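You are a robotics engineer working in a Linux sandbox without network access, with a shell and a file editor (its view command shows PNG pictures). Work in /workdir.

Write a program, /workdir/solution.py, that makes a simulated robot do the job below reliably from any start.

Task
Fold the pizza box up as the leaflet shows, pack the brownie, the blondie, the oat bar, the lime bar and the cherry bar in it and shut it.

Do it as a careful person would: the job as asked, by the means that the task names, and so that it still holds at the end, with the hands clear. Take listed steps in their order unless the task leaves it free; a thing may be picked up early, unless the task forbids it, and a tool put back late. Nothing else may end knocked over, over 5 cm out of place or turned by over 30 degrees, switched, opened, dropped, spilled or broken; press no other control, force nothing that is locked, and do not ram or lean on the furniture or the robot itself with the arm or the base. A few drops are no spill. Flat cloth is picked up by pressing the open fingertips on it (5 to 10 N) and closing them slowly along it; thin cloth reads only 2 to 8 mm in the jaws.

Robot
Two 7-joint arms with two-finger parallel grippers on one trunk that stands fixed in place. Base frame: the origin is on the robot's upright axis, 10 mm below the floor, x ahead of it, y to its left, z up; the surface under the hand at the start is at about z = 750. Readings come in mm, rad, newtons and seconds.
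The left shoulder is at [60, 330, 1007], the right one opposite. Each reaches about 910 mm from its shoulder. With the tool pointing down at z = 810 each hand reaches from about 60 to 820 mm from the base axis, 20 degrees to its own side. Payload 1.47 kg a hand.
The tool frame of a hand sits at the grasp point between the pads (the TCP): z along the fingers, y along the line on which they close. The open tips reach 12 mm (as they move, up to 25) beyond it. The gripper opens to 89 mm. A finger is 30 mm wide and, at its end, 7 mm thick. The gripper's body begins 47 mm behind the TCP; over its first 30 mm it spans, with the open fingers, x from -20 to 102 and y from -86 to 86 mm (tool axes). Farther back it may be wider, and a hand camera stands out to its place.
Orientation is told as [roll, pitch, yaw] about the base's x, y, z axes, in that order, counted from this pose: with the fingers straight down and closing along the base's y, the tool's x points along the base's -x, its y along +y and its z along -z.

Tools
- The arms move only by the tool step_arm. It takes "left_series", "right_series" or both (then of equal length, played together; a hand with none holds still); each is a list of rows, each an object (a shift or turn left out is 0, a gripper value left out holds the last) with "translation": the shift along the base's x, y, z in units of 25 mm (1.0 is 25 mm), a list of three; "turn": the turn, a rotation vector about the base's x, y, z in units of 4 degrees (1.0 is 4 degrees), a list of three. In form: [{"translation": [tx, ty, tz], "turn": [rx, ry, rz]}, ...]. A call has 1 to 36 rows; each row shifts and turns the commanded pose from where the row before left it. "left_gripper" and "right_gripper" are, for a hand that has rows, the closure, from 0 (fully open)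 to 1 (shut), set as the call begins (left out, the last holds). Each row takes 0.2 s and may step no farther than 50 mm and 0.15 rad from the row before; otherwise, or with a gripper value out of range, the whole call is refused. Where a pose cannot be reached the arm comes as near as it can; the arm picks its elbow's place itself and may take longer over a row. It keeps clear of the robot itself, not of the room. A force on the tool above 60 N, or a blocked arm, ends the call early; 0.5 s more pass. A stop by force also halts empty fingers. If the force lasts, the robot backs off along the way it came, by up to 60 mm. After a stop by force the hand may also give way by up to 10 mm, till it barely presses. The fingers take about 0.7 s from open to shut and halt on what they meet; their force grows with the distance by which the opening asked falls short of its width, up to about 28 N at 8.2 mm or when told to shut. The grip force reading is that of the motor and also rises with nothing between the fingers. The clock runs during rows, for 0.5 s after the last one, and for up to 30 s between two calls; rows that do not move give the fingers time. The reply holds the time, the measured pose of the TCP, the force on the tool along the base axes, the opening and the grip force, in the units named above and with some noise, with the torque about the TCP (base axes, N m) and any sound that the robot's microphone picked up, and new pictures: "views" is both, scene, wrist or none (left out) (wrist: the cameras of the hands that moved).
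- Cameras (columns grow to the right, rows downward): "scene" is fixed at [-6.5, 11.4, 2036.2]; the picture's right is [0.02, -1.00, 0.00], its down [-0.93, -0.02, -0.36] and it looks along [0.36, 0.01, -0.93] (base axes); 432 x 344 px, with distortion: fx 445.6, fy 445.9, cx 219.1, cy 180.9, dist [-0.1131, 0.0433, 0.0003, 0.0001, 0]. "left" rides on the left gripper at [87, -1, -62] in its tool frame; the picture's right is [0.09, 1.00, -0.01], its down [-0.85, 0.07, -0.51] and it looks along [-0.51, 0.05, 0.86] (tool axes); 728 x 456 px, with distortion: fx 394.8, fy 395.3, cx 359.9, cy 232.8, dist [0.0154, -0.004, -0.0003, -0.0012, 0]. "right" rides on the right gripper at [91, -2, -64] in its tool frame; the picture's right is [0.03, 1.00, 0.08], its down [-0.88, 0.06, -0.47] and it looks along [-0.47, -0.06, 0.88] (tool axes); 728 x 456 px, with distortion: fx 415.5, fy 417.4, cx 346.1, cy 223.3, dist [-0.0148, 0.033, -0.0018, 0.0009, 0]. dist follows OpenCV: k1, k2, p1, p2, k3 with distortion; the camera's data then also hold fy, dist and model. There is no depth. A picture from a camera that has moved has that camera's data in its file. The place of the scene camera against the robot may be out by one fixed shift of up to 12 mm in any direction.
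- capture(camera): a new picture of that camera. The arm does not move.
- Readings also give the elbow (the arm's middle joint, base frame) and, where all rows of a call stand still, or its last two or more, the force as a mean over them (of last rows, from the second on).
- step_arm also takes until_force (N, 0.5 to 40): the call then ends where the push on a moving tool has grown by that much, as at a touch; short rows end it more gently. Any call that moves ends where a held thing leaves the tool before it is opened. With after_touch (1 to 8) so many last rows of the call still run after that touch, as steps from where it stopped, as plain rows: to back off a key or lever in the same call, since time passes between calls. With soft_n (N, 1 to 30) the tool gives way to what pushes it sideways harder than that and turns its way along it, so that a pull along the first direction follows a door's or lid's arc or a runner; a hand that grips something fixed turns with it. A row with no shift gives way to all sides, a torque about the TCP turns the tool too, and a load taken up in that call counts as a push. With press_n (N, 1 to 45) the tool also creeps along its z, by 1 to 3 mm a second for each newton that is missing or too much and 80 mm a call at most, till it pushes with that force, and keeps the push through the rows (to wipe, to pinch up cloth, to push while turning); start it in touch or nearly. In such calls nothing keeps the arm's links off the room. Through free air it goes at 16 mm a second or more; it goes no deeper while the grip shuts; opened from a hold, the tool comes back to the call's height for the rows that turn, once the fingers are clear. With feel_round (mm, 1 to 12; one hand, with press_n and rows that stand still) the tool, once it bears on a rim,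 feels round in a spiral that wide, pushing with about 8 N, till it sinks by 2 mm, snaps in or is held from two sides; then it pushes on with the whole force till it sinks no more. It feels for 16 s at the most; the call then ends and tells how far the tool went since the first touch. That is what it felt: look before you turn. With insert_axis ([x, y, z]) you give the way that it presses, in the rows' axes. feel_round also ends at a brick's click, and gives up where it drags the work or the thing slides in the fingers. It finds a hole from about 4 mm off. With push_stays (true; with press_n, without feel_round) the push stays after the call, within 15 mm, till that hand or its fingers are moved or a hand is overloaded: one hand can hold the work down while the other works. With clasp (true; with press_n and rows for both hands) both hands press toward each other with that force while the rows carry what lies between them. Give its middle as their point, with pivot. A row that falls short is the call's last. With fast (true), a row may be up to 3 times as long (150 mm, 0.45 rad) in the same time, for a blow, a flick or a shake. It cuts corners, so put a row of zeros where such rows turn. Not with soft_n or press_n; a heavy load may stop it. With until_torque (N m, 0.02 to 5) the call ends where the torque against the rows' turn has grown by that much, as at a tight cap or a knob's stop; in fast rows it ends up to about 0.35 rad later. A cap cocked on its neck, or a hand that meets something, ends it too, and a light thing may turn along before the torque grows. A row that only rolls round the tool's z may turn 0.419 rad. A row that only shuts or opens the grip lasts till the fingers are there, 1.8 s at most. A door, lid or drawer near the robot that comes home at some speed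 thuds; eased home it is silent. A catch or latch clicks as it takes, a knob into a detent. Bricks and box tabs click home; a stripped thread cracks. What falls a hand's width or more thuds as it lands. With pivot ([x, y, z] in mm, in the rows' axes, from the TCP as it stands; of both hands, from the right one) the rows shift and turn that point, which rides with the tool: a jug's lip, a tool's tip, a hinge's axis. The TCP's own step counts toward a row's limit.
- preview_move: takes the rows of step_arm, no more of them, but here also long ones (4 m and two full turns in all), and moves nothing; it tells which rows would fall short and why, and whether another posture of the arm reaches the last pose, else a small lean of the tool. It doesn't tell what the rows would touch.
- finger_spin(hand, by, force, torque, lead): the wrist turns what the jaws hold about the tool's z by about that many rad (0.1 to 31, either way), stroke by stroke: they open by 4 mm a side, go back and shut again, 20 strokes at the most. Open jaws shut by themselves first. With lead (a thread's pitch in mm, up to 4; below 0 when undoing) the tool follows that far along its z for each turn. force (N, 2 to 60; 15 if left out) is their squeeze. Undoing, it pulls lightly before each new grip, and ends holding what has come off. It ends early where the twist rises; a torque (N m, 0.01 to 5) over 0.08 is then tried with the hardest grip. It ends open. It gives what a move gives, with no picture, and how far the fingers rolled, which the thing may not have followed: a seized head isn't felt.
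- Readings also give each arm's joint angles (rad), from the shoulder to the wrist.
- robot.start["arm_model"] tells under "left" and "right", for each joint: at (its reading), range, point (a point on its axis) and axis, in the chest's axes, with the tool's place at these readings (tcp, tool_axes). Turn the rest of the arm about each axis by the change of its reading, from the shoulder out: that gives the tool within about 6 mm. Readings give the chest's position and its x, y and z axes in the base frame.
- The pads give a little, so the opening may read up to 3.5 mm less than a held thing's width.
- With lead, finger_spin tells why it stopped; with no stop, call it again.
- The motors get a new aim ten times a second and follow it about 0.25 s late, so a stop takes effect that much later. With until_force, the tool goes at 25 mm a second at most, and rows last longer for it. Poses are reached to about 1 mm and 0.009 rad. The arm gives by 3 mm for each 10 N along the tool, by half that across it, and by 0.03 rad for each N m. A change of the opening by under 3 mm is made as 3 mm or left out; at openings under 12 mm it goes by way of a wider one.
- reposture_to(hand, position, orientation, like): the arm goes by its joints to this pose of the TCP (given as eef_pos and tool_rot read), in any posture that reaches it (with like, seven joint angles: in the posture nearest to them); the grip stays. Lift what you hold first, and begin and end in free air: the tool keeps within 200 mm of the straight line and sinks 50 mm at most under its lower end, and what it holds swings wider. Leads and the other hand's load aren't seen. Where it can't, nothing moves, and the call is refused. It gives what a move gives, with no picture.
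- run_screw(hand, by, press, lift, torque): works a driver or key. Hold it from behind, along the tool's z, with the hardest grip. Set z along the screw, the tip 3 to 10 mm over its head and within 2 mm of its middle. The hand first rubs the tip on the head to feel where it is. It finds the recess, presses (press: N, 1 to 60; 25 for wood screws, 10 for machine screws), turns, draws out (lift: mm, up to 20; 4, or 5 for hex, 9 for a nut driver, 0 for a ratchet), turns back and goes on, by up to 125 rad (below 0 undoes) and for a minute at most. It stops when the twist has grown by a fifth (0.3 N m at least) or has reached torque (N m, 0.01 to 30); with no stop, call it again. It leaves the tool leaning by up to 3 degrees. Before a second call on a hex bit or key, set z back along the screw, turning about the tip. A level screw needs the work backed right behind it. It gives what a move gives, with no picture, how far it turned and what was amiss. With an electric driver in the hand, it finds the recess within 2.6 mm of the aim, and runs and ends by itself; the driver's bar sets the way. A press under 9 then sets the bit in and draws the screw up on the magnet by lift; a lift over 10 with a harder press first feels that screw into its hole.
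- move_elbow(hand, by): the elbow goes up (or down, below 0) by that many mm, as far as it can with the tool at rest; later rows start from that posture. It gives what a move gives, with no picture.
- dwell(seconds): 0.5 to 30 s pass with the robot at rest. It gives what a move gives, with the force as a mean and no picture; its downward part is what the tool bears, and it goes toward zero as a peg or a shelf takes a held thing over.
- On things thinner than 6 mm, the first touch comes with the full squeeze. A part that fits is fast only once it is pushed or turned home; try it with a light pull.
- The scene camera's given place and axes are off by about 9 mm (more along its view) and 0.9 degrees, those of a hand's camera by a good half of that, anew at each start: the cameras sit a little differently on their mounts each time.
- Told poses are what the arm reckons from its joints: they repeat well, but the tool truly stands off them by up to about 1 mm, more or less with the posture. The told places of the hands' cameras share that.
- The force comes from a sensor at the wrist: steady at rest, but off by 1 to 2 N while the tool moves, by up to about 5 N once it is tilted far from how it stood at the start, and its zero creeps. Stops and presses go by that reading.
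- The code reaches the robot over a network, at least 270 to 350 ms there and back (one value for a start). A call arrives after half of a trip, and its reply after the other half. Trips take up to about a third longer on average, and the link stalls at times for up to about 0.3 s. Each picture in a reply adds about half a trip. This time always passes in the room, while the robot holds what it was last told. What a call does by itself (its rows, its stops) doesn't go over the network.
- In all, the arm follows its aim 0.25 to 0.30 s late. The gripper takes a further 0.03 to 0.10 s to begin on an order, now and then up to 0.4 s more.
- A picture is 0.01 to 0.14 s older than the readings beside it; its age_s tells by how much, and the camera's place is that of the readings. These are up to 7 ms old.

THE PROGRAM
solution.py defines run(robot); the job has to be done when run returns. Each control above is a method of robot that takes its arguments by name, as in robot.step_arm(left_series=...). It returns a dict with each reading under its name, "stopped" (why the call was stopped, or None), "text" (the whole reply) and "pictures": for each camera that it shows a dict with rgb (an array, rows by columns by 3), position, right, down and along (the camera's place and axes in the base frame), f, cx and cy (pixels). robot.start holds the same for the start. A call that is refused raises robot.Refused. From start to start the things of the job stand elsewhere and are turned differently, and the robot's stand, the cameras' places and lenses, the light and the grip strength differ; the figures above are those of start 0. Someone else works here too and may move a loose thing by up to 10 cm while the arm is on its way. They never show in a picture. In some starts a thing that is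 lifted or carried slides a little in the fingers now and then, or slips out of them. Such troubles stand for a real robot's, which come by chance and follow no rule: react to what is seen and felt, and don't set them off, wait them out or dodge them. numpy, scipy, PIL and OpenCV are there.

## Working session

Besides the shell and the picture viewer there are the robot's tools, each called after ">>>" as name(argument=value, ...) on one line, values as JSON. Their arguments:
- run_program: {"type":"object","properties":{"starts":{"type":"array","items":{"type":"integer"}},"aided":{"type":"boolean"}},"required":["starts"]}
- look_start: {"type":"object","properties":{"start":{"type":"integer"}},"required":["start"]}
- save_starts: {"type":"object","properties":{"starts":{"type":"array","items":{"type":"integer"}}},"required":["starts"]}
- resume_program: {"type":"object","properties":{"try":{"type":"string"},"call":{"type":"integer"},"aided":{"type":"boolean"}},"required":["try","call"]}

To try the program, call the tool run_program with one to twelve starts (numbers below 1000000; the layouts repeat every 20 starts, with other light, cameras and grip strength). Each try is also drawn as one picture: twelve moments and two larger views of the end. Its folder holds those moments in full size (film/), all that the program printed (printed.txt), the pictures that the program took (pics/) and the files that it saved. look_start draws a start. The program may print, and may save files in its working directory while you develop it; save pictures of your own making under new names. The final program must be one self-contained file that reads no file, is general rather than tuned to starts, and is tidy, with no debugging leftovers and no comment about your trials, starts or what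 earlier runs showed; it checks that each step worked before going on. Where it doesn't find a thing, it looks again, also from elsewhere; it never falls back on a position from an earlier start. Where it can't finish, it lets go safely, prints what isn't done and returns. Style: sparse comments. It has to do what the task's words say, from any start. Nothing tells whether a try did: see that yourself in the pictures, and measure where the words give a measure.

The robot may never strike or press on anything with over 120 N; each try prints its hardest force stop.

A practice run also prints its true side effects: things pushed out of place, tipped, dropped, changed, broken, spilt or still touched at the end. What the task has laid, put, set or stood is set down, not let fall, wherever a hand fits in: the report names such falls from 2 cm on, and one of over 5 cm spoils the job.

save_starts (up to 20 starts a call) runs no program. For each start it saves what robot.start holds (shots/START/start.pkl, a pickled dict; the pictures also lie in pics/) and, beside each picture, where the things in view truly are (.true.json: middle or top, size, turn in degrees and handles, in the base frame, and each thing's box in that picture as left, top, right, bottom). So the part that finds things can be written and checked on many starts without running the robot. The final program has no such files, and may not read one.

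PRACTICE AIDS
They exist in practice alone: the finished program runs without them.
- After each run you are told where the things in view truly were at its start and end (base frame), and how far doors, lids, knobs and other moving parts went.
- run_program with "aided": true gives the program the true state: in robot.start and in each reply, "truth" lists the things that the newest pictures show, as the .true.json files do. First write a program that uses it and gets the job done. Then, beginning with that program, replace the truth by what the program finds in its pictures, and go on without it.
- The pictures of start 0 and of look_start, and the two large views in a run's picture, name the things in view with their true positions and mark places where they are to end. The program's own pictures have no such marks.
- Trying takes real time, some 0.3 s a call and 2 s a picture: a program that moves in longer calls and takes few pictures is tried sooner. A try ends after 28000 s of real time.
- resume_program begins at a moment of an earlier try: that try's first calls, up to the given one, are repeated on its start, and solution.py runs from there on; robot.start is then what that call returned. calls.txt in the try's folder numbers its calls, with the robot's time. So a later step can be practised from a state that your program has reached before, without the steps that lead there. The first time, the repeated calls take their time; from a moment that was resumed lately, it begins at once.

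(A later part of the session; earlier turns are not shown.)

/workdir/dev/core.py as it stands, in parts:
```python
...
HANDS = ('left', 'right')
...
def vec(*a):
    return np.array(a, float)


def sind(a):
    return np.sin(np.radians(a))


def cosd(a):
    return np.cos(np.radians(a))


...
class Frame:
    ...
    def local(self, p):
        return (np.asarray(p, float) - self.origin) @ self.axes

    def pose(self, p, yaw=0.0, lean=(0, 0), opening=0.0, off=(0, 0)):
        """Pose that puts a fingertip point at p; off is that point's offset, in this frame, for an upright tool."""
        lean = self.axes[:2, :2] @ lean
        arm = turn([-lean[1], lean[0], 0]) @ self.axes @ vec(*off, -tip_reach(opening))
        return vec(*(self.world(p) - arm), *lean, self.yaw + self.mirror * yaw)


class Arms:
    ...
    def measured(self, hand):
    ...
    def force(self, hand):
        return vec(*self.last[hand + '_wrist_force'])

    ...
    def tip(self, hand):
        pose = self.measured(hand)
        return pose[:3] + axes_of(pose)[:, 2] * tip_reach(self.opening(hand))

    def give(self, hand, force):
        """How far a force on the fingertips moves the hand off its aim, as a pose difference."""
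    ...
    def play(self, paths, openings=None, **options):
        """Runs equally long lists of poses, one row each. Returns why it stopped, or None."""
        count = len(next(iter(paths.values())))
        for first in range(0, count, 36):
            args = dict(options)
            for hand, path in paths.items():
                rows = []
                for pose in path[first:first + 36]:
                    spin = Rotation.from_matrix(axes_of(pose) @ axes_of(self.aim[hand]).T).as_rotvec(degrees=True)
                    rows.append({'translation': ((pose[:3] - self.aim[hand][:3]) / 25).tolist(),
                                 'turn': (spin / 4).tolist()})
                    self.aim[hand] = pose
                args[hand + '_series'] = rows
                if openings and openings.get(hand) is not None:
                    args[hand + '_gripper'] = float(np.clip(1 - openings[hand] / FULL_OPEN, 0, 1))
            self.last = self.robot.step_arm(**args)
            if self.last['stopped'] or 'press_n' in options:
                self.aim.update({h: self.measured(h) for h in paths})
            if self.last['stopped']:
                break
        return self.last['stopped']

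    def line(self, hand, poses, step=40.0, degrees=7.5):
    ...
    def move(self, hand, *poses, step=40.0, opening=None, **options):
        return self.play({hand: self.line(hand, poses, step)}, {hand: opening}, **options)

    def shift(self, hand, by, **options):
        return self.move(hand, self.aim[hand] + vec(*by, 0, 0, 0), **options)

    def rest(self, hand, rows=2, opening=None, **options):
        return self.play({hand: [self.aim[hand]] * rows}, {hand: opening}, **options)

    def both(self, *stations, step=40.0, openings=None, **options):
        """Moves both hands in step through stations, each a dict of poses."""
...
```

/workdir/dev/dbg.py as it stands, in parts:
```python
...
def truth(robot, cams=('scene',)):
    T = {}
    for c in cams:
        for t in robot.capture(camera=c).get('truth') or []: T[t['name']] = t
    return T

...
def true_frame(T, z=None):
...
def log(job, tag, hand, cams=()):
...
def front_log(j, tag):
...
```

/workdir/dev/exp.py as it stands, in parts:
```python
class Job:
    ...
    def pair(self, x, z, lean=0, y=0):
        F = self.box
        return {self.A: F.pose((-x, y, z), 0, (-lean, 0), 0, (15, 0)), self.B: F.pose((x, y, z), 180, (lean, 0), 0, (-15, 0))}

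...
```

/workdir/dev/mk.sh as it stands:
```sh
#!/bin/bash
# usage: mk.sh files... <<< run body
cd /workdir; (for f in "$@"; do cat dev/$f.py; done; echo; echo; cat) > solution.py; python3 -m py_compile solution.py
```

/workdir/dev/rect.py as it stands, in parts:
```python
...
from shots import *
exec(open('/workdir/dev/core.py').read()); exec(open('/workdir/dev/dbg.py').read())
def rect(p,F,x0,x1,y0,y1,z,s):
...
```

>>> resume_program(try="041_start6", call=71, aided=true)

```text
start 6: the program ran to its end; ended at 180 s after 21 calls; force stops 0; side effects: bake box inner is still touched; picture: runs/042_start6/film.png
truly, at the start (base frame, mm): pizza box middle [460.0, -27.0, 734.0], turned 0.0 degrees; brownie middle [668.0, -16.0, 755.0], turned -3.0 degrees; pizza box inside top [460.0, -25.0, 736.0], turned 0.0 degrees; blondie middle [692.0, -168.0, 755.0], turned 16.0 degrees; oat bar middle [666.0, 146.0, 755.0], turned 142.0 degrees; lime bar middle [681.0, 62.0, 756.0], turned 172.0 degrees; cherry bar middle [694.0, -77.0, 756.0], turned 20.0 degrees; pizza box right lid wing middle [563.0, 202.0, 734.0], turned to 0.0 degrees (shut 90.0, open 0.0); pizza box lid middle [462.0, 199.0, 734.0], turned to 0.0 degrees (shut 90.0, open 0.0); pizza box right back ear middle [572.0, 87.0, 734.0], turned to 0.0 degrees (shut 90.0, open 0.0); pizza box back wall middle [461.0, 89.0, 734.0], turned to -0.0 degrees (shut 90.0, open 0.0); pizza box lid flap middle [463.0, 305.0, 734.0], turned to 0.0 degrees (shut 90.0, open 0.0); pizza box left lid wing middle [362.0, 203.0, 734.0], turned to 0.0 degrees (shut 90.0, open 0.0); pizza box inner wall middle [459.0, -197.0, 734.0], turned to 0.0 degrees (shut 90.0, open 0.0); pizza box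 left back ear middle [351.0, 89.0, 734.0], turned to 0.0 degrees (shut 90.0, open 0.0); pizza box wall top middle [459.0, -170.0, 734.0], turned to -0.0 degrees (shut 90.0, open 0.0)
truly, at the end (base frame, mm): pizza box middle [464.0, -33.0, 734.0], turned 1.0 degrees; brownie middle [668.0, -16.0, 755.0], turned -3.0 degrees; pizza box inside top [464.0, -31.0, 736.0], turned 1.0 degrees; blondie middle [692.0, -168.0, 755.0], turned 16.0 degrees; lime bar middle [681.0, 62.0, 756.0], turned 172.0 degrees; cherry bar middle [694.0, -77.0, 756.0], turned 20.0 degrees; pizza box inner wall middle [466.0, -101.0, 771.0], turned to 37.8 degrees (shut 90.0, open 0.0); pizza box wall top middle [466.0, -125.0, 782.0], turned to 86.1 degrees (shut 90.0, open 0.0); pizza box front wall middle [466.0, -126.0, 758.0], turned to 85.3 degrees (shut 90.0, open 0.0); pizza box right front ear middle [524.0, -120.0, 758.0], turned to 89.3 degrees (shut 90.0, open 0.0); pizza box left front ear middle [409.0, -123.0, 758.0], turned to 89.3 degrees (shut 90.0, open 0.0); pizza box right side middle [551.0, -31.0, 758.0], turned to 89.7 degrees (shut 90.0, open 0.0); pizza box right back ear middle [522.0, 60.0, 758.0], turned to 81.9 degrees (shut 90.0, open 0.0); pizza box left side middle [378.0, -35.0, 758.0], turned to 89.7 degrees (shut 90.0, open 0.0); marble slab middle [678.0, -3.0, 738.0], turned -87.0 degrees; pizza box back wall middle [462.0, 83.0, 734.0], turned to -0.2 degrees (shut 90.0, open 0.0)
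truly, parts that move: pizza box right lid wing turns from 90 (shut) to 0 (open) degrees: 0 at the start, 0 to 0 on the way, 0 at the end; pizza box lid turns from 90 (shut) to 0 (open) degrees: 0 at the start, 0 to 0 on the way, 0 at the end; pizza box right back ear turns from 90 (shut) to 0 (open) degrees: 0 at the start, 0 to 82 on the way, 81.9 at the end; pizza box back wall turns from 90 (shut) to 0 (open) degrees: -0 at the start, -0.2 to -0 on the way, -0.2 at the end; pizza box lid flap turns from 90 (shut) to 0 (open) degrees: 0 at the start, 0 to 0 on the way, 0 at the end; pizza box left lid wing turns from 90 (shut) to 0 (open) degrees: 0 at the start, 0 to 0 on the way, 0 at the end; pizza box inner wall turns from 90 (shut) to 0 (open) degrees: 0 at the start, 0 to 57.2 on the way, 37.8 at the end; pizza box left back ear turns from 90 (shut) to 0 (open) degrees: 0 at the start, 0 to 83.7 on the way, 83.7 at the end
Bup [  0.6 -86.5  59.5] [-1.4 -0.3  6.6] o0.0 B [ 0.1  0.1 -0.3] fw 91.0 wt 43.9 iw 36.3 S 85.2 nan ears 100 96 (array([0., 0.]), 0.0) 
in [  1.4 -86.4  59.8] [0.1 0.2 6.1] o0.0 B [-5.7  2.1  2. ] fw 90.5 wt 47.0 iw 33.3 S 92.0 81.9 ears 90 96 (array([ 3.9, -0.2]), -1.3) 
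out [  1.4 -86.4  59.7] [0.  0.  5.7] o0.0 B [0.2 0.7 0.2] fw 90.5 wt 47.5 iw 33.0 S 91.9 81.9 ears 90 96 (array([ 3.9, -0.2]), -1.3) 
in [  1.4 -86.4  59.7] [0.  0.1 5.7] o0.0 B [5.5 1.4 7.8] fw 90.5 wt 47.9 iw 32.3 S 89.9 92.0 ears 90 90 (array([ 3.9, -0.2]), -1.3) 
out [  1.5 -86.6  59.6] [ 0.3 -0.   5.2] o0.0 B [-0.4  0.6  0.1] fw 90.5 wt 48.2 iw 32.4 S 89.8 87.2 ears 90 91 (array([ 3.9, -0.2]), -1.3) 
flat [  1.3 -83.6  54.2] [-2.8 -1.3 10.5] o0.0 B [-0.4  0.6  0.1] fw 90.6 wt 57.1 iw 32.3 S 89.8 87.4 ears 90 91 (array([ 3.9, -0.2]), -1.3) 
spun [  2.3 -73.8  54.2] [ 0.7 -0.   7.2] o0.0 B [-0.3  0.4  0.2] fw 90.3 wt 59.2 iw 31.0 S 87.8 87.4 ears 91 91 (array([ 3.9, -0.2]), -1.3) 
open [  2.1 -81.5  53.4] [0.1 2.2 5.3] o20.5 B [-0.2  0.6  0. ] fw 82.9 wt 66.1 iw 32.2 S 87.2 84.5 ears 89 88 (array([ 3.9, -0.2]), -1.3) 
z48 [  2.9 -81.8  52.2] [ 0.1 -0.5 11.5] o21.3 B [-0.3  0.2  0. ] fw 89.8 wt 62.2 iw 26.3 S 87.1 84.6 ears 91 96 (array([ 3.9, -0.2]), -1.3) 
z43 [  2.9 -82.7  50.3] [-3.5 -3.4 17.1] o22.7 B [-0.3  0.4 -0.1] fw 90.7 wt 64.3 iw 28.7 S 87.3 85.1 ears 93 97 (array([ 3.9, -0.2]), -1.3) 
z38 [  3.3 -83.3  48.5] [-5.8 -5.6 22.7] o23.5 B [-0.2  0.6  0. ] fw 90.8 wt 69.0 iw 32.2 S 87.5 86.5 ears 93 97 (array([ 3.9, -0.2]), -1.3) 
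z32 [  3.4 -84.6  46. ] [-8.4 -8.6 28.5] o26.7 B [-0.2  0.4 -0.1] fw 90.8 wt 75.7 iw 37.6 S 88.0 88.1 ears 93 96 (array([ 3.9, -0. ]), -1.3) 
w14 [  4.6 -81.6  36.6] [-8.4 -2.5 32.9] o23.2 B [ 0.   0.5 -0.2] fw 90.7 wt 91.0 iw 51.5 S 89.4 89.4 ears 93 93 (array([ 3.9, -0. ]), -1.3) 
w10 [  5.1 -82.4  31.9] [-2.   1.9 21.9] o27.5 B [-0.3  0.5 -0.2] fw 90.5 wt 97.3 iw 52.5 S 90.3 90.3 ears 92 92 (array([ 3.9, -0. ]), -1.3) 
w0 [  5.  -83.4  29.2] [-1.3  1.1 18.1] o29.7 B [-0.1  0.5 -0.2] fw 90.5 wt 97.3 iw 57.2 S 90.3 90.3 ears 91 90 (array([ 3.9, -0. ]), -1.3) 
open [  5.8 -78.   34.4] [-0.4  2.2  4.5] o32.1 B [-0.2  0.8 -0.1] fw 85.3 wt 86.1 iw 37.8 S 89.7 89.7 ears 89 89 (array([ 1.4, -7.8]), 0.5)
```

```bash
cd /workdir && cut -c1-260 runs/023_start6/printed.txt; cat runs/023_start6/calls.txt
```

```text
up t=11 [-139.7   -1.9   31. ] F [-24.2   0.1  12.4] o0.0 oth [25.7 -1.  12.3] Ls=39.3 Rs=37.5 box [-0.9  0.3] 0.7 
up t=11 [138.8   1.1  29.5] F [25.7 -1.  12.3] o0.0 oth [-24.2   0.1  12.4] Ls=39.3 Rs=37.5 box [-0.9  0.3] 0.7 
rel t=14 [-152.3   -0.7    4.7] F [ 0.  -0.1 -0.1] o0.0 oth [ 0.4 -0.4  0.2] Ls=15.9 Rs=15.2 box [1.1 0.5] 1.0 
90 t=17 [-103.2   -0.3   38.6] F [-3.7 -0.   0.3] o0.0 oth [ 4.2 -0.6 -0.4] Ls=87.2 Rs=90.7 box [2.1 1.1] 1.1 
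90 t=17 [104.5   0.2  41.7] F [ 4.2 -0.6 -0.4] o0.0 oth [-3.7 -0.   0.3] Ls=87.2 Rs=90.7 box [2.1 1.1] 1.1 
135 t=19 [-75.6   0.5  26.8] F [-3.1  0.9  3. ] o0.0 oth [2.8 0.2 3.2] Ls=132.3 Rs=132.8 box [2.1 1.1] 1.1 
135 t=19 [77.4 -0.1 29.3] F [2.8 0.2 3.2] o0.0 oth [-3.1  0.9  3. ] Ls=132.3 Rs=132.8 box [2.1 1.1] 1.1 
155 t=20 [-70.    0.8  20.9] F [-11.7  -4.1  17.9] o0.0 oth [ 4.7  0.7 10. ] Ls=144.9 Rs=140.6 Lfe=-16.5 Rfe=-7.5 Lbe=-16.7 Rbe=-7.7 box [2.1 1.1] 1.1 
155 t=20 [74.3 -0.3 25.1] F [ 4.7  0.7 10. ] o0.0 oth [-11.7  -4.1  17.9] Ls=144.9 Rs=140.6 Lfe=-16.5 Rfe=-7.5 Lbe=-16.7 Rbe=-7.7 box [2.1 1.1] 1.1 
172 t=22 [-65.5   0.8  13.2] F [-10.1  -4.7  22.9] o0.0 oth [ 5.5  0.7 17.6] Ls=158.6 Rs=147.4 Lfe=-60.7 Rfe=-24.5 Lbe=-61.0 Rbe=-24.8 box [2.1 1.3] 1.0 
172 t=22 [73.6 -1.5 20. ] F [ 5.5  0.7 17.6] o0.0 oth [-10.1  -4.7  22.9] Ls=158.6 Rs=147.4 Lfe=-60.7 Rfe=-24.5 Lbe=-61.0 Rbe=-24.8 box [2.1 1.3] 1.0 
rel t=24 [-117.3   -1.    32.7] F [ 0.2 -0.3  0.3] o0.0 oth [ 0.5 -0.4  0.1] Ls=86.1 Rs=82.4 Lfe=-36.7 Rfe=-14.3 Lbe=-37.0 Rbe=-14.6 box [2.1 1.3] 1.0 
end t=27 [-134.     0.9  108.8] F [ 0.1  0.  -0.1] o0.0 oth [ 0.2 -0.1  0. ] Ls=86.0 Rs=82.2 Lfe=-36.7 Rfe=-14.3 Lbe=-37.0 Rbe=-14.6 box [2.1 1.3] 1.0 
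1 0.2 s capture
2 7.0 s step_arm
3 8.1 s step_arm
4 11.4 s step_arm
5 14.4 s step_arm
6 17.0 s step_arm
7 18.8 s step_arm
8 20.4 s step_arm
9 22.0 s step_arm
10 24.4 s step_arm
11 27.1 s step_arm
```

```bash
cd /workdir && dev/mk.sh core dbg exp <<'EOF'
def run(robot):
    j = Job(robot, 733); a = j.arms; A, B = j.A, j.B; F = j.box
    T = lambda x, z, lean=6: {A: F.pose((-x, -40, z), 0, (-lean, -6), 0, (10, 0)), B: F.pose((x, 40, z), 180, (lean, 6), 0, (-10, 0))}
    a.both(T(62, 38), T(52, 37), step=8, views='wrist'); log(j, 'over', A); log(j, 'over', B)
    for t, f in ((150, 15), (160, 18), (168, 20), (175, 22), (178, 28)):
        S = T(86.5 + 48 * cosd(t), 3 + 48 * sind(t))
        a.both({h: S[h] - a.give(h, vec(0, 0, f)) for h in HANDS}, step=6, views='wrist'); log(j, 't%d' % t, A); log(j, 't', B)
    a.both(T(52, 37), T(75, 50), T(100, 55), T(120, 70), step=8, views='both'); log(j, 'rel', A)
    a.both(j.pair(120, 110), views='both'); log(j, 'end', A)
EOF
```

```text
(no output)
```

>>> resume_program(try="023_start6", call=7, aided=true)

```text
start 6: the program ran to its end; ended at 40 s after 11 calls; force stops 0; side effects: none; picture: runs/043_start6/film.png
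truly, at the start (base frame, mm): pizza box middle [460.0, -27.0, 734.0], turned 0.0 degrees; brownie middle [668.0, -16.0, 755.0], turned -3.0 degrees; pizza box inside top [460.0, -25.0, 736.0], turned 0.0 degrees; blondie middle [692.0, -168.0, 755.0], turned 16.0 degrees; oat bar middle [666.0, 146.0, 755.0], turned 142.0 degrees; lime bar middle [681.0, 62.0, 756.0], turned 172.0 degrees; cherry bar middle [694.0, -77.0, 756.0], turned 20.0 degrees; pizza box right lid wing middle [563.0, 202.0, 734.0], turned to 0.0 degrees (shut 90.0, open 0.0); pizza box lid middle [462.0, 199.0, 734.0], turned to 0.0 degrees (shut 90.0, open 0.0); pizza box right back ear middle [572.0, 87.0, 734.0], turned to 0.0 degrees (shut 90.0, open 0.0); pizza box back wall middle [461.0, 89.0, 734.0], turned to -0.0 degrees (shut 90.0, open 0.0); pizza box lid flap middle [463.0, 305.0, 734.0], turned to 0.0 degrees (shut 90.0, open 0.0); pizza box left lid wing middle [362.0, 203.0, 734.0], turned to 0.0 degrees (shut 90.0, open 0.0); pizza box inner wall middle [459.0, -197.0, 734.0], turned to 0.0 degrees (shut 90.0, open 0.0); pizza box left back ear middle [351.0, 89.0, 734.0], turned to 0.0 degrees (shut 90.0, open 0.0); pizza box wall top middle [459.0, -170.0, 734.0], turned to -0.0 degrees (shut 90.0, open 0.0)
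truly, at the end (base frame, mm): pizza box middle [462.0, -26.0, 734.0], turned 1.0 degrees; brownie middle [668.0, -16.0, 755.0], turned -3.0 degrees; pizza box inside top [462.0, -24.0, 736.0], turned 1.0 degrees; blondie middle [692.0, -168.0, 755.0], turned 16.0 degrees; oat bar middle [666.0, 146.0, 755.0], turned 142.0 degrees; lime bar middle [681.0, 62.0, 756.0], turned 172.0 degrees; cherry bar middle [694.0, -77.0, 756.0], turned 20.0 degrees; pizza box right side middle [546.0, -25.0, 758.0], turned to 97.3 degrees (shut 90.0, open 0.0); pizza box left side middle [379.0, -26.0, 758.0], turned to 97.4 degrees (shut 90.0, open 0.0); marble slab middle [678.0, -3.0, 738.0], turned -87.0 degrees; pizza box right back ear middle [563.0, 83.0, 760.0], turned to -44.2 degrees (shut 90.0, open 0.0); pizza box left front ear middle [360.0, -136.0, 761.0], turned to -43.6 degrees (shut 90.0, open 0.0); pizza box right front ear middle [567.0, -134.0, 761.0], turned to -44.1 degrees (shut 90.0, open 0.0); pizza box left back ear middle [359.0, 81.0, 760.0], turned to -43.7 degrees (shut 90.0, open 0.0); pizza box front wall middle [464.0, -141.0, 734.0], turned to 0.0 degrees (shut 90.0, open 0.0); pizza box back wall middle [461.0, 90.0, 734.0], turned to 0.0 degrees (shut 90.0, open 0.0)
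truly, parts that move: pizza box right lid wing turns from 90 (shut) to 0 (open) degrees: 0 at the start, 0 to 0 on the way, 0 at the end; pizza box lid turns from 90 (shut) to 0 (open) degrees: 0 at the start, 0 to 0 on the way, 0 at the end; pizza box right back ear turns from 90 (shut) to 0 (open) degrees: 0 at the start, -78.8 to 0 on the way, -44.2 at the end; pizza box back wall turns from 90 (shut) to 0 (open) degrees: -0 at the start, -0 to -0 on the way, 0 at the end; pizza box lid flap turns from 90 (shut) to 0 (open) degrees: 0 at the start, 0 to 0 on the way, 0 at the end; pizza box left lid wing turns from 90 (shut) to 0 (open) degrees: 0 at the start, 0 to 0 on the way, 0 at the end; pizza box inner wall turns from 90 (shut) to 0 (open) degrees: 0 at the start, 0 to 0 on the way, -0 at the end; pizza box left back ear turns from 90 (shut) to 0 (open) degrees: 0 at the start, -78.8 to 0 on the way, -43.7 at the end
over t=23 [-59.8 -40.3  36. ] F [-1.  -0.5  3.6] o0.0 oth [ 2.  -0.6  4.1] Ls=134.5 Rs=136.2 Rfe=-1.9 Rbe=-2.0 box [0. 0.] 0.0 
over t=23 [61.2 40.6 34.7] F [ 2.  -0.6  4.1] o0.0 oth [-1.  -0.5  3.6] Ls=134.5 Rs=136.2 Rfe=-1.9 Rbe=-2.0 box [0. 0.] 0.0 
t150 t=25 [-52.2 -40.3  26.7] F [-0.1  0.9 18.3] o0.0 oth [ 2.   0.3 19.2] Ls=148.2 Rs=148.9 Lfe=-26.1 Rfe=-27.8 Lbe=-26.3 Rbe=-27.9 box [0. 0.] 0.0 
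t t=25 [54.2 40.6 26. ] F [ 2.   0.3 19.2] o0.0 oth [-0.1  0.9 18.3] Ls=148.2 Rs=148.9 Lfe=-26.1 Rfe=-27.8 Lbe=-26.3 Rbe=-27.9 box [0. 0.] 0.0 
t160 t=27 [-48.4 -40.8  17.4] F [ 2.   1.6 16.8] o0.0 oth [ 1.9 -0.6 20. ] Ls=160.7 Rs=162.5 Lfe=-69.3 Rfe=-77.6 Lbe=-69.5 Rbe=-78.0 box [0. 0.] 0.0 
t t=27 [49.4 40.5 15.6] F [ 1.9 -0.6 20. ] o0.0 oth [ 2.   1.6 16.8] Ls=160.7 Rs=162.5 Lfe=-69.3 Rfe=-77.6 Lbe=-69.5 Rbe=-78.0 box [0. 0.] 0.0 
t168 t=29 [-47.6 -40.9  14.9] F [-3.6 -2.1 30.9] o0.0 oth [ 0.9  1.6 30.6] Ls=163.4 Rs=163.4 Lfe=-78.8 Rfe=-78.8 Lbe=-78.8 Rbe=-78.8 box [0. 0.] 0.0 
t t=29 [49.2 40.6 15. ] F [ 0.9  1.6 30.6] o0.0 oth [-3.6 -2.1 30.9] Ls=163.4 Rs=163.4 Lfe=-78.8 Rfe=-78.8 Lbe=-78.8 Rbe=-78.8 box [0. 0.] 0.0 
t175 t=30 [-47.  -40.5  13.5] F [-9.  -4.6 42.7] o0.0 oth [-1.4  4.  41.1] Ls=165.4 Rs=164.4 Lfe=-78.8 Rfe=-78.8 Lbe=-78.8 Rbe=-78.8 box [0. 0.] 0.0 
t t=30 [49.  40.7 13.9] F [-1.4  4.  41.1] o0.0 oth [-9.  -4.6 42.7] Ls=165.4 Rs=164.4 Lfe=-78.8 Rfe=-78.8 Lbe=-78.8 Rbe=-78.8 box [0. 0.] 0.0 
t178 t=32 [-46.6 -40.7  12. ] F [-7.9 -5.1 51. ] o0.0 oth [-3.1  4.4 50.5] Ls=166.8 Rs=165.8 Lfe=-78.7 Rfe=-78.8 Lbe=-78.7 Rbe=-78.8 box [0. 0.] 0.0 
t t=32 [48.9 40.4 12.9] F [-3.1  4.4 50.5] o0.0 oth [-7.9 -5.1 51. ] Ls=166.8 Rs=165.8 Lfe=-78.7 Rfe=-78.8 Lbe=-78.7 Rbe=-78.8 box [0. 0.] 0.0 
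rel t=37 [-127.7  -41.7   67.5] F [ 0.3 -0.2  0. ] o0.0 oth [ 0.3  0.1 -0.1] Ls=97.4 Rs=97.3 Lfe=-43.6 Rfe=-44.1 Lbe=-43.7 Rbe=-44.2 box [0. 0.] 0.0 
end t=40 [-132.    -2.7  109. ] F [0.1 0.1 0. ] o0.0 oth [ 0.4 -0.1  0.2] Ls=97.4 Rs=97.3 Lfe=-43.6 Rfe=-44.1 Lbe=-43.7 Rbe=-44.2 box [0. 0.] 0.0
```

```bash
cd /workdir
python3 - <<'EOF'
s=open('/workdir/dev/core.py').read()
s=s.replace("""            if self.last['stopped'] or 'press_n' in options:
                self.aim.update({h: self.measured(h) for h in paths})
            if self.last['stopped']:
                break
        return self.last['stopped']
""","""            short = [h for h in paths if h + ' hand out of reach' in self.last['text']]
            self.aim.update({h: self.measured(h) for h in (HANDS if self.last['stopped'] else short)})
            if self.last['stopped'] or short:
                return self.last['stopped'] or 'out of reach'
        return None
""")
open('/workdir/dev/core.py','w').write(s)
EOF
cat > dev/fold.py <<'EOF'


class Job:
    def __init__(self, robot, z=None):
        self.arms = Arms(robot)
        self.box = true_frame(truth(robot, ('scene',) if z is None else ('scene', 'left', 'right')), z)
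        self.A, self.B = ('right', 'left') if self.box.mirror > 0 else ('left', 'right')

    def relocate(self):
        self.box = true_frame(truth(self.arms.robot, ('scene', 'left', 'right')), self.box.origin[2]) or self.box

    def pair(self, x, z, lean=0, y=0):
        F = self.box
        return {self.A: F.pose((-x, y, z), 0, (-lean, 0), 0, (15, 0)), self.B: F.pose((x, y, z), 180, (lean, 0), 0, (-15, 0))}

    def press(self, hand, x, y, force, lean=12):
        a, F = self.arms, self.box
        s = 1 if hand == self.B else -1
        P = lambda z: F.pose((x, y, z), 270 * s, (0, lean * s), 0, (0, 15 * s))
        a.move(hand, P(90), P(10), opening=0)
        a.move(hand, P(3) - a.give(hand, vec(0, 0, force)), step=4)

    def up(self, hand, z=90):
        a = self.arms
        a.move(hand, a.measured(hand), a.measured(hand) + vec(0, 0, z - self.box.local(a.tip(hand))[2], 0, 0, 0))

    def sides(self):
        a, F, A, B = self.arms, self.box, self.A, self.B
        a.both(self.pair(139, 150), self.pair(139, 10), openings={A: 0, B: 0})
        a.aim = {h: a.measured(h) for h in HANDS}
        def arc(t, n, down=0):
            S = self.pair(86.5 + 48 * cosd(t) + 1.5 * sind(t), 1.5 + 48 * sind(t) - 1.5 * cosd(t), -2)
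            f = 3.5 * min(1, t / 9)
            return {h: S[h] - a.give(h, F.axes @ vec(s * (n * cosd(t) + f * sind(t)), 0, n * sind(t) - f * cosd(t) + down)) for h, s in ((A, -1), (B, 1))}
        a.both(self.pair(138, -1))
        a.both(arc(0, 0, 3), arc(0, 8, 3), arc(0, 18, 3), arc(0, 28, 2), *[arc(t, 28) for t in range(0, 43, 6)])
        a.both(arc(42, 10), self.pair(126, 30), self.pair(137, 20), self.pair(137, 5), step=8)
        def face(t, r=38):
            if t < 90: return self.pair(86.5 + 48 * cosd(t) + 1.5 * sind(t) - 2, min(48 * sind(t) - 10, r))
            return self.pair(86.5 + r * cosd(t) - .5 * sind(t), 1.5 + r * sind(t) + .5 * cosd(t), (t - 90) / 5)
        a.both(*[face(t) for t in (20, 30, 40, 50, 60, 75, 90, 105, 120, 135)])
        T = lambda x, z: {A: F.pose((-x, -40, z), 0, (-6, -6), 0, (10, 0)), B: F.pose((x, 40, z), 180, (6, 6), 0, (-10, 0))}
        def flat(t, f):
            S = T(86.5 + 48 * cosd(t), 3 + 48 * sind(t))
            return {h: S[h] - a.give(h, vec(0, 0, f)) for h in HANDS}
        a.both(T(52, 37), flat(150, 15), flat(163, 24), step=6)
        a.robot.dwell(seconds=3)
        a.both(T(52, 37), T(75, 50), T(100, 60), T(110, 110), step=12)

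    def ears(self, hand, end):
        a = self.arms
        for s in (-1, 1):
            def E(e, z=22, r=38):
                n = vec(s * cosd(e), end * sind(e))
                p = vec(s * 88, end * 88) + r * vec(-s * sind(e), end * cosd(e)) + n * (1.5 + np.abs(n) @ (6, 15))
                return self.box.pose((*p, z), 270 * end)
            a.move(hand, E(-65, 75), E(-65), opening=0)
            a.move(hand, *[E(e) for e in range(-45, 166, 15)], E(140), E(110), E(80), E(60), E(60, 75))

    def square_sides(self):
        a, F = self.arms, self.box
        for s in (1, -1):
            S = lambda x, z: F.pose((s * x, -60, z), -270, (0, 0), 0, (-s * 6, 0))
            a.move(self.A, S(108, 75), S(108, 34), S(92, 34), S(86, 34), S(86, 34), S(100, 34), S(100, 75), step=20)

    def pry_front(self):
        a, F, A = self.arms, self.box, self.A
        P = lambda y, z, lean=0: F.pose((0, y, z), -270, (0, -lean), 0, (0, 15))
        a.move(A, P(-199, 75), P(-199, 8)); a.aim[A] = a.measured(A)
        a.move(A, P(-198, -1, -2))
        def arc(t, n, down=0):
            f = 3 * min(1, t / 9); L = 53
            return P(-139.5 - L * cosd(t) - 1.5 * sind(t), 1.5 + L * sind(t) - 1.5 * cosd(t), -2) - a.give(A, F.axes @ vec(0, -(n * cosd(t) + f * sind(t)), n * sind(t) - f * cosd(t) + down))
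        a.move(A, arc(0, 0, 3), arc(0, 8, 3), arc(0, 15, 3), arc(0, 19, 2), *[arc(t, 19) for t in range(0, 49, 8)])
        a.move(A, arc(48, 8), P(-188, 34), P(-200, 20), P(-199, 5, 8), step=8)
        a.move(A, *[P(-91.5 - 92 * cosd(t), 80 * sind(t), min(4 + t, 15)) for t in (4, 10, 16, 22, 30, 40, 50, 60, 70, 80, 90)], step=10)
EOF
dev/mk.sh core dbg fold <<'EOF'
def run(robot):
    j = Job(robot); a = j.arms; A, B = j.A, j.B
    j.sides(); j.relocate(); F = j.box; log(j, 'sides', A, ['scene', A, B])
    a.both({A: F.pose((-130, -120, 110), -270), B: F.pose((60, 200, 110), 270)})
    j.press(B, 0, 200, 15); j.ears(A, -1)
    j.press(A, 0, -170, 15); j.up(B); j.ears(B, 1); j.up(A)
    j.press(B, 0, 65, 42); log(j, 'ears', A, ['scene', A, B])
    j.square_sides(); j.relocate(); F = j.box; log(j, 'squared', A, ['scene', A, B])
    j.pry_front(); log(j, 'raised', A, ['scene', A])
    P = lambda y, z, lean=0: F.pose((0, y, z), -270, (0, -lean), 0, (0, 15))
    a.move(A, P(-80, 72, 8), P(-74, 62, 2), P(-72, 55), step=5, views='wrist'); front_log(j, 'over')
    a.move(A, *[F.pose((0, -72 + s / 30 - 15 * cosd(s) - 6 * sind(s), 55), -270 + s) for s in range(0, 91, 6)], views='wrist'); front_log(j, 'spun')
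    Q = lambda y, z, lean=0, w=0: F.pose((0, y, z), -180, (0, -lean), w, (0, w / 2))
    a.move(A, Q(-75, 51), Q(-75, 46), step=3, views='wrist'); front_log(j, 'pressed')
    a.move(A, Q(-75, 52), views='wrist'); front_log(j, 'eased')
    a.move(A, Q(-75, 52, 0, 10), Q(-74, 52, 0, 22), opening=22, views='wrist'); front_log(j, 'open')
    for z, lean in ((50, 12), (45, 12), (40, 8), (33, 4), (26, 0)):
        a.move(A, Q(-72, z, lean, 22), step=4, views='wrist'); front_log(j, 'z%d' % z)
        if a.force(A)[2] > 22: break
    for w, z in ((18, 18), (14, 14), (10, 14), (0, 14), (0, 10)):
        a.move(A, Q(-93.3 + max(w, 9.7), z, 0, max(w, 9.7)), opening=w, step=3, views='wrist'); front_log(j, 'w%d' % w)
    a.rest(A, opening=30, views='both'); front_log(j, 'open')
EOF
```

```text
(no output)
```

>>> run_program(starts=[6], aided=true)

```text
start 6: the program ran to its end; ended at 143 s after 66 calls; force stops 0; side effects: bake box is still touched; bake box inner is still touched; picture: runs/044_start6/film.png
truly, at the start (base frame, mm): pizza box middle [460.0, -27.0, 734.0], turned 0.0 degrees; brownie middle [668.0, -16.0, 755.0], turned -3.0 degrees; pizza box inside top [460.0, -25.0, 736.0], turned 0.0 degrees; blondie middle [692.0, -168.0, 755.0], turned 16.0 degrees; oat bar middle [666.0, 146.0, 755.0], turned 142.0 degrees; lime bar middle [681.0, 62.0, 756.0], turned 172.0 degrees; cherry bar middle [694.0, -77.0, 756.0], turned 20.0 degrees; pizza box right lid wing middle [563.0, 202.0, 734.0], turned to 0.0 degrees (shut 90.0, open 0.0); pizza box lid middle [462.0, 199.0, 734.0], turned to 0.0 degrees (shut 90.0, open 0.0); pizza box right back ear middle [572.0, 87.0, 734.0], turned to 0.0 degrees (shut 90.0, open 0.0);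 pizza box back wall middle [461.0, 89.0, 734.0], turned to -0.0 degrees (shut 90.0, open 0.0); pizza box lid flap middle [463.0, 305.0, 734.0], turned to 0.0 degrees (shut 90.0, open 0.0); pizza box left lid wing middle [362.0, 203.0, 734.0], turned to 0.0 degrees (shut 90.0, open 0.0); pizza box inner wall middle [459.0, -197.0, 734.0], turned to 0.0 degrees (shut 90.0, open 0.0); pizza box left back ear middle [351.0, 89.0, 734.0], turned to 0.0 degrees (shut 90.0, open 0.0); pizza box wall top middle [459.0, -170.0, 734.0], turned to -0.0 degrees (shut 90.0, open 0.0)
truly, at the end (base frame, mm): pizza box middle [471.0, -22.0, 734.0], turned 2.0 degrees; brownie middle [668.0, -16.0, 755.0], turned -3.0 degrees; pizza box inside top [471.0, -20.0, 736.0], turned 2.0 degrees; blondie middle [692.0, -168.0, 755.0], turned 16.0 degrees; oat bar middle [666.0, 146.0, 755.0], turned 142.0 degrees; lime bar middle [681.0, 62.0, 756.0], turned 172.0 degrees; cherry bar middle [694.0, -77.0, 756.0], turned 20.0 degrees; pizza box inner wall middle [474.0, -101.0, 764.0], turned to 107.0 degrees (shut 90.0, open 0.0); pizza box front wall middle [474.0, -114.0, 758.0], turned to 88.8 degrees (shut 90.0, open 0.0); pizza box wall top middle [474.0, -112.0, 784.0], turned to 54.7 degrees (shut 90.0, open 0.0); pizza box left front ear middle [416.0, -113.0, 759.0], turned to 89.5 degrees (shut 90.0, open 0.0); pizza box right front ear middle [532.0, -108.0, 759.0], turned to 89.5 degrees (shut 90.0, open 0.0); pizza box left back ear middle [407.0, 66.0, 759.0], turned to 84.8 degrees (shut 90.0, open 0.0); pizza box back wall middle [466.0, 94.0, 734.0], turned to 0.0 degrees (shut 90.0, open 0.0); pizza box right back ear middle [528.0, 73.0, 759.0], turned to 79.7 degrees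 (shut 90.0, open 0.0); pizza box left side middle [384.0, -25.0, 758.0], turned to 88.0 degrees (shut 90.0, open 0.0)
truly, parts that move: pizza box right lid wing turns from 90 (shut) to 0 (open) degrees: 0 at the start, 0 to 0 on the way, 0 at the end; pizza box lid turns from 90 (shut) to 0 (open) degrees: 0 at the start, 0 to 1.4 on the way, 1 at the end; pizza box right back ear turns from 90 (shut) to 0 (open) degrees: 0 at the start, -78.8 to 79.8 on the way, 79.7 at the end; pizza box back wall turns from 90 (shut) to 0 (open) degrees: -0 at the start, -1.8 to 0.1 on the way, 0 at the end; pizza box lid flap turns from 90 (shut) to 0 (open) degrees: 0 at the start, 0 to 0 on the way, 0 at the end; pizza box left lid wing turns from 90 (shut) to 0 (open) degrees: 0 at the start, 0 to 0.1 on the way, 0.1 at the end; pizza box inner wall turns from 90 (shut) to 0 (open) degrees: 0 at the start, 0 to 117.3 on the way, 107 at the end; pizza box left back ear turns from 90 (shut) to 0 (open) degrees: 0 at the start, -78.2 to 84.8 on the way, 84.8 at the end
.1] o0.0 oth [-2.   0.3 44.3] Ls=87.5 Rs=92.0 Lfe=85.5 Rfe=72.8 Lbe=84.8 Rbe=79.8 box [0. 0.] 0.0 
raised t=113 [  -1.  -105.    75.6] F [ 0.5 -1.6  1. ] o0.0 oth [-2.2  0.5 45. ] Ls=87.1 Lfe=88.7 Rfe=87.4 Lbe=84.8 Rbe=79.7 fw=81.3 wt=8.8 iw=21.6 box [0.  0.2] -0.2 
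over [  0.8 -85.2  60.1] [-1.1 -3.1  9.1] o0.0 B [-2.   0.3 44.2] fw 91.2 wt 38.3 iw 34.6 S 86.7 nan ears 106 97 (array([0. , 0.2]), -0.2) 
spun [  1.5 -73.6  58.8] [ 1.7 -2.8  7.1] o0.0 B [-2.   0.6 44.4] fw 91.1 wt 42.9 iw 33.5 S 86.7 nan ears 104 97 (array([0. , 0.2]), -0.2) 
pressed [  1.6 -72.4  55. ] [-3.1 -3.7 16.9] o0.0 B [-1.6  0.5 44.4] fw 91.3 wt 44.0 iw 46.1 S 86.6 nan ears 109 97 (array([0. , 0.2]), -0.2) 
eased [  1.6 -72.3  55.4] [ 1.2 -1.8  6.8] o0.0 B [-2.1  0.5 44.7] fw 91.2 wt 46.4 iw 41.7 S 86.6 nan ears 108 97 (array([0. , 0.2]), -0.2) 
open [  0.8 -80.6  55.2] [1.1 1.4 6.1] o22.4 B [-2.2  0.5 44.7] fw 87.8 wt 49.7 iw 42.9 S 86.8 nan ears 89 93 (array([0. , 0.2]), -0.2) 
z50 [  0.8 -79.4  51.2] [-0.2 -0.3  8.1] o23.2 B [-2.1  0.6 44.9] fw 90.6 wt 50.7 iw 40.9 S 86.9 nan ears 92 96 (array([0. , 0.2]), -0.2) 
z45 [  1.2 -80.1  48.5] [-1.  -1.2 10.6] o23.5 B [-1.7  0.5 44.3] fw 90.6 wt 52.0 iw 48.3 S 86.9 nan ears 92 95 (array([0. , 0.2]), -0.2) 
z40 [  1.4 -80.4  44.1] [-1.7 -2.2 11. ] o23.2 B [-1.9  0.5 44.4] fw 90.7 wt 53.3 iw 62.3 S 86.8 nan ears 95 94 (array([0. , 0.2]), -0.2) 
z33 [  2.  -80.1  37.6] [-0.1 -1.9  9.2] o23.5 B [-2.1  0.7 44.7] fw 90.7 wt 54.9 iw 76.5 S 86.8 nan ears 94 93 (array([0. , 0.2]), -0.2) 
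z26 [  1.4 -80.2  30. ] [ 0.6 -1.6  6.3] o24.0 B [-2.2  0.8 45.3] fw 90.6 wt 56.0 iw 89.2 S 86.8 nan ears 92 92 (array([0. , 0.2]), -0.2) 
w18 [  1.1 -82.5  21.3] [ 0.7 -2.2  6. ] o20.0 B [-2.   0.7 45. ] fw 90.5 wt 57.4 iw 102.0 S 87.0 nan ears 92 92 (array([0. , 0.2]), -0.2) 
w14 [  0.7 -84.8  15.6] [ 0.2 -2.3  4.5] o15.7 B [-2.   0.7 45.4] fw 89.7 wt 60.9 iw 108.5 S 87.5 nan ears 90 90 (array([0. , 0.2]), -0.2) 
w10 [  0.5 -86.4  14.5] [ 1.7 -1.5  2.7] o12.4 B [-2.1  0.7 44.9] fw 89.9 wt 61.8 iw 113.2 S 87.8 nan ears 90 90 (array([0. , 0.2]), -0.2) 
w0 [ -0.2 -87.7  13.5] [ 2.5 -1.7  2.2] o9.2 B [-2.1  0.9 45.1] fw 90.4 wt 62.4 iw 117.3 S 87.9 nan ears 90 90 (array([0. , 0.2]), -0.2) 
w0 [ -0.2 -87.7  13.5] [-0.1 -3.3  9. ] o9.2 B [-1.9  0.8 44.8] fw 90.4 wt 62.4 iw 117.3 S 88.0 nan ears 90 90 (array([0. , 0.2]), -0.2) 
open [ -0.5 -87.1  13.6] [-0.2  2.2  0.7] o30.8 B [-2.1  0.8 44.9] fw 88.8 wt 54.7 iw 106.9 S 88.0 nan ears 90 90 (array([0. , 0.2]), -0.2)
```

```bash
cd /workdir && head -3 runs/044_start6/printed.txt | cut -c1-250; cat runs/044_start6/calls.txt | tr '\n' ';' | cut -c1-1500
```

```text
sides t=29 [-123.4  -39.5  108.7] F [ 0.2 -0.2  0.3] o0.0 oth [-0.1  0.   0. ] Ls=93.8 Rs=94.1 Lfe=-42.1 Rfe=-42.8 Lbe=-42.4 Rbe=-42.9 box [0. 0.] 0.0 
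ears t=85 [  -3.3 -158.5   88.5] F [ 0.2 -0.1  0.2] o0.0 oth [-2.2  0.  44.4] Ls=82.4 Rs=86.3 Lfe=85.5 Lbe=84.8 Rbe=79.8 box [8. 4.] 1.9 
squared t=96 [-116.9  -61.5   73.9] F [ 0.   0.  -0.1] o0.0 oth [-2.   0.3 44.3] Ls=87.5 Rs=92.0 Lfe=85.5 Rfe=72.8 Lbe=84.8 Rbe=79.8 box [0. 0.] 0.0 
1 0.2 s capture;2 7.0 s step_arm;3 8.1 s step_arm;4 11.4 s step_arm;5 14.1 s step_arm;6 16.9 s step_arm;7 21.2 s step_arm;8 25.1 s dwell;9 29.0 s step_arm;10 29.3 s capture;11 29.8 s capture;12 30.4 s capture;13 30.9 s capture;14 31.4 s capture;15 32.0 s capture;16 40.2 s step_arm;17 41.9 s step_arm;18 43.7 s step_arm;19 45.4 s step_arm;20 50.4 s step_arm;21 52.7 s step_arm;22 58.0 s step_arm;23 59.7 s step_arm;24 61.6 s step_arm;25 63.2 s step_arm;26 65.7 s step_arm;27 70.9 s step_arm;28 73.2 s step_arm;29 78.2 s step_arm;30 79.9 s step_arm;31 81.8 s step_arm;32 84.7 s step_arm;33 85.1 s capture;34 85.6 s capture;35 86.1 s capture;36 90.7 s step_arm;37 96.2 s step_arm;38 96.5 s capture;39 97.0 s capture;40 97.5 s capture;41 98.0 s capture;42 98.5 s capture;43 99.1 s capture;44 101.5 s step_arm;45 102.5 s step_arm;46 105.6 s step_arm;47 108.5 s step_arm;48 113.2 s step_arm;49 113.6 s capture;50 114.0 s capture;51 116.9 s step_arm;52 121.2 s step_arm;53 123.0 s step_arm;54 124.2 s step_arm;55 125.7 s step_arm;56 127.1 s step_arm;57 128.6 s step_arm;58 130.0 s step_arm;59 131.4 s step_arm;60 132.9 s step_arm;61 134.6 s step_arm;62 136.0 s step_arm;63 137.3 s step_arm;64 138.7 s step_arm;65 140.2 s step_arm;66 142.3 s step_arm;
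```

```bash
cd /workdir && python3 - <<'EOF'
s=open('solution.py').read()
i=s.index("    j = Job(robot); a = j.arms; A, B = j.A, j.B\n"); k=s.index("    j.square_sides(); j.relocate()")
s=s[:i]+"    j = Job(robot, 733); a = j.arms; A, B = j.A, j.B\n"+s[k:]
open('solution.py','w').write(s)
EOF
```

```text
(no output)
```

>>> resume_program(try="044_start6", call=37, aided=true)

```text
start 6: the program ran to its end; ended at 156 s after 34 calls; force stops 0; side effects: bake box is still touched; bake box inner is still touched; picture: runs/045_start6/film.png
truly, at the start (base frame, mm): pizza box middle [460.0, -27.0, 734.0], turned 0.0 degrees; brownie middle [668.0, -16.0, 755.0], turned -3.0 degrees; pizza box inside top [460.0, -25.0, 736.0], turned 0.0 degrees; blondie middle [692.0, -168.0, 755.0], turned 16.0 degrees; oat bar middle [666.0, 146.0, 755.0], turned 142.0 degrees; lime bar middle [681.0, 62.0, 756.0], turned 172.0 degrees; cherry bar middle [694.0, -77.0, 756.0], turned 20.0 degrees; pizza box right lid wing middle [563.0, 202.0, 734.0], turned to 0.0 degrees (shut 90.0, open 0.0); pizza box lid middle [462.0, 199.0, 734.0], turned to 0.0 degrees (shut 90.0, open 0.0); pizza box right back ear middle [572.0, 87.0, 734.0], turned to 0.0 degrees (shut 90.0, open 0.0); pizza box back wall middle [461.0, 89.0, 734.0], turned to -0.0 degrees (shut 90.0, open 0.0); pizza box lid flap middle [463.0, 305.0, 734.0], turned to 0.0 degrees (shut 90.0, open 0.0); pizza box left lid wing middle [362.0, 203.0, 734.0], turned to 0.0 degrees (shut 90.0, open 0.0); pizza box inner wall middle [459.0, -197.0, 734.0], turned to 0.0 degrees (shut 90.0, open 0.0); pizza box left back ear middle [351.0, 89.0, 734.0], turned to 0.0 degrees (shut 90.0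, open 0.0); pizza box wall top middle [459.0, -170.0, 734.0], turned to -0.0 degrees (shut 90.0, open 0.0)
truly, at the end (base frame, mm): pizza box middle [471.0, -22.0, 734.0], turned 2.0 degrees; brownie middle [668.0, -16.0, 755.0], turned -3.0 degrees; pizza box inside top [471.0, -21.0, 736.0], turned 2.0 degrees; blondie middle [692.0, -168.0, 755.0], turned 16.0 degrees; oat bar middle [666.0, 146.0, 755.0], turned 142.0 degrees; lime bar middle [681.0, 62.0, 756.0], turned 172.0 degrees; cherry bar middle [694.0, -77.0, 756.0], turned 20.0 degrees; pizza box wall top middle [474.0, -112.0, 782.0], turned to 94.4 degrees (shut 90.0, open 0.0); pizza box inner wall middle [473.0, -95.0, 763.0], turned to 51.7 degrees (shut 90.0, open 0.0); pizza box front wall middle [474.0, -115.0, 758.0], turned to 88.2 degrees (shut 90.0, open 0.0); pizza box right front ear middle [531.0, -109.0, 758.0], turned to 89.5 degrees (shut 90.0, open 0.0); pizza box left front ear middle [417.0, -113.0, 758.0], turned to 89.5 degrees (shut 90.0, open 0.0); pizza box left back ear middle [408.0, 66.0, 758.0], turned to 84.8 degrees (shut 90.0, open 0.0); pizza box back wall middle [466.0, 93.0, 734.0], turned to 0.0 degrees (shut 90.0, open 0.0); pizza box right back ear middle [527.0, 73.0, 758.0], turned to 79.7 degrees (shut 90.0, open 0.0); pizza box left side middle [384.0, -25.0, 758.0], turned to 90.0 degrees (shut 90.0, open 0.0)
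truly, parts that move: pizza box right lid wing turns from 90 (shut) to 0 (open) degrees: 0 at the start, 0 to 0 on the way, 0 at the end; pizza box lid turns from 90 (shut) to 0 (open) degrees: 0 at the start, 0 to 1.4 on the way, -0 at the end; pizza box right back ear turns from 90 (shut) to 0 (open) degrees: 0 at the start, -78.8 to 79.8 on the way, 79.7 at the end; pizza box back wall turns from 90 (shut) to 0 (open) degrees: -0 at the start, -1.8 to 0.1 on the way, 0 at the end; pizza box lid flap turns from 90 (shut) to 0 (open) degrees: 0 at the start, 0 to 0 on the way, 0 at the end; pizza box left lid wing turns from 90 (shut) to 0 (open) degrees: 0 at the start, 0 to 0.1 on the way, 0.1 at the end; pizza box inner wall turns from 90 (shut) to 0 (open) degrees: 0 at the start, 0 to 60.4 on the way, 51.7 at the end; pizza box left back ear turns from 90 (shut) to 0 (open) degrees: 0 at the start, -78.2 to 84.8 on the way, 84.8 at the end
-0.2  0.  -0.2] o0.0 oth [-2.2  0.2 44.6] Ls=91.9 Rs=92.0 Lfe=85.5 Rfe=72.8 Lbe=84.8 Rbe=79.8 box [0. 0.] 0.0 
raised t=126 [   0.2 -106.    76.3] F [ 0.  -1.6  1.2] o0.0 oth [-2.7  0.8 45.8] Ls=90.1 Lfe=89.1 Rfe=87.1 Lbe=84.8 Rbe=79.7 fw=80.3 wt=11.7 iw=18.0 box [0.  0.4] -0.2 
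over [  1.7 -86.1  60.3] [-2.1 -2.5 10.1] o0.0 B [-2.   0.4 44.8] fw 91.2 wt 40.9 iw 29.2 S 89.7 nan ears 107 97 (array([0. , 0.4]), -0.2) 
spun [  3.  -74.7  59.4] [ 1.7 -3.2  6.9] o0.0 B [-2.   0.7 44.7] fw 91.3 wt 45.3 iw 26.7 S 89.6 nan ears 108 98 (array([0. , 0.4]), -0.2) 
pressed [  3.2 -73.5  55.3] [-2.9 -3.4 16.3] o0.0 B [-1.7  0.3 44.4] fw 91.4 wt 47.3 iw 40.1 S 89.6 nan ears 111 98 (array([0. , 0.4]), -0.2) 
eased [  2.4 -73.   55.8] [ 2.2 -0.8  6.4] o0.0 B [-2.1  0.7 44.9] fw 91.2 wt 50.0 iw 35.4 S 89.6 nan ears 106 97 (array([0. , 0.4]), -0.2) 
open [  1.8 -82.2  55.8] [0.4 0.5 6.4] o22.4 B [-2.   0.6 44.6] fw 89.9 wt 51.2 iw 33.5 S 89.8 nan ears 90 96 (array([0. , 0.4]), -0.2) 
z50 [  2.  -80.9  52.3] [ 0.9 -0.4  7.1] o22.4 B [-1.9  1.  45.1] fw 90.5 wt 53.1 iw 34.4 S 89.8 nan ears 90 96 (array([0. , 0.4]), -0.2) 
z45 [  2.2 -80.6  50.7] [-1.9 -1.1 14.2] o23.5 B [-2.   0.6 44.7] fw 90.5 wt 54.0 iw 38.3 S 89.8 nan ears 90 96 (array([0. , 0.4]), -0.2) 
z40 [  2.1 -80.4  46.8] [-2.  -1.2 13.3] o24.3 B [-1.7  0.8 44.4] fw 90.6 wt 63.0 iw 44.5 S 89.7 nan ears 91 95 (array([0. , 0.4]), -0.2) 
z33 [  2.2 -80.7  36.6] [0.5 0.3 6.6] o23.2 B [-2.1  0.8 45.1] fw 90.5 wt 86.0 iw 44.7 S 89.7 nan ears 90 93 (array([0. , 0.4]), -0.2) 
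z26 [  2.3 -80.6  29.8] [-0.5  0.   5.5] o23.2 B [-2.1  0.7 45.1] fw 90.1 wt 95.2 iw 47.5 S 89.8 nan ears 90 92 (array([0. , 0.4]), -0.2) 
w18 [  2.2 -82.1  21.8] [0.2 0.1 6.6] o20.8 B [-2.   0.5 44.8] fw 90.1 wt 97.7 iw 58.9 S 90.0 nan ears 90 90 (array([0. , 0.4]), -0.2) 
w14 [  2.1 -82.2  21.6] [-3.6  0.4 13.8] o20.8 B [-1.6  0.4 44.2] fw 90.0 wt 97.5 iw 59.3 S 90.0 nan ears 90 90 (array([0. , 0.4]), -0.2) 
w10 [  2.1 -82.3  21.6] [-2.3  2.4 12.9] o20.5 B [-1.7  0.6 44.5] fw 89.8 wt 97.5 iw 59.7 S 90.0 nan ears 90 90 (array([0. , 0.4]), -0.2) 
w0 [  2.1 -82.5  21.6] [-2.   2.3 12.2] o20.5 B [-2.1  0.9 45.1] fw 89.6 wt 97.5 iw 60.0 S 90.0 nan ears 90 90 (array([0. , 0.4]), -0.2) 
w0 [  2.2 -82.6  21.7] [-6.1  0.6 21.3] o20.5 B [-1.2  0.3 44. ] fw 89.4 wt 97.4 iw 60.4 S 90.0 nan ears 90 90 (array([0. , 0.4]), -0.2) 
open [  2.5 -81.3  22.6] [0.7 2.5 1.4] o30.5 B [-1.9  0.9 44.8] fw 88.2 wt 94.4 iw 51.6 S 90.0 nan ears 90 90 (array([0. , 0.4]), -0.2)
```

```bash
cd /workdir && tail -3 runs/045_start6/calls.txt; dev/mk.sh core dbg fold <<'EOF'
def run(robot):
    j = Job(robot, 733); a = j.arms; A, B = j.A, j.B; F = j.box
    Q = lambda z, w: F.pose((0, -93.3, z), -180, (0, 0), w, (0, -w / 2))
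    a.move(A, Q(7, 30), step=5, views='wrist'); front_log(j, 'low')
    for w, z in ((25, 8), (20, 9.5), (15, 11), (10, 12), (0, 12), (0, 8)):
        a.move(A, Q(z, max(w, 9.7)), opening=w, step=1, views='wrist'); front_log(j, 'w%d' % w)
    a.rest(A, opening=30, views='both'); front_log(j, 'open')
    a.shift(A, (0, 0, 80), views='both'); front_log(j, 'up')
EOF
```

```text
69 151.9 s step_arm
70 153.5 s step_arm
71 156.0 s step_arm
```

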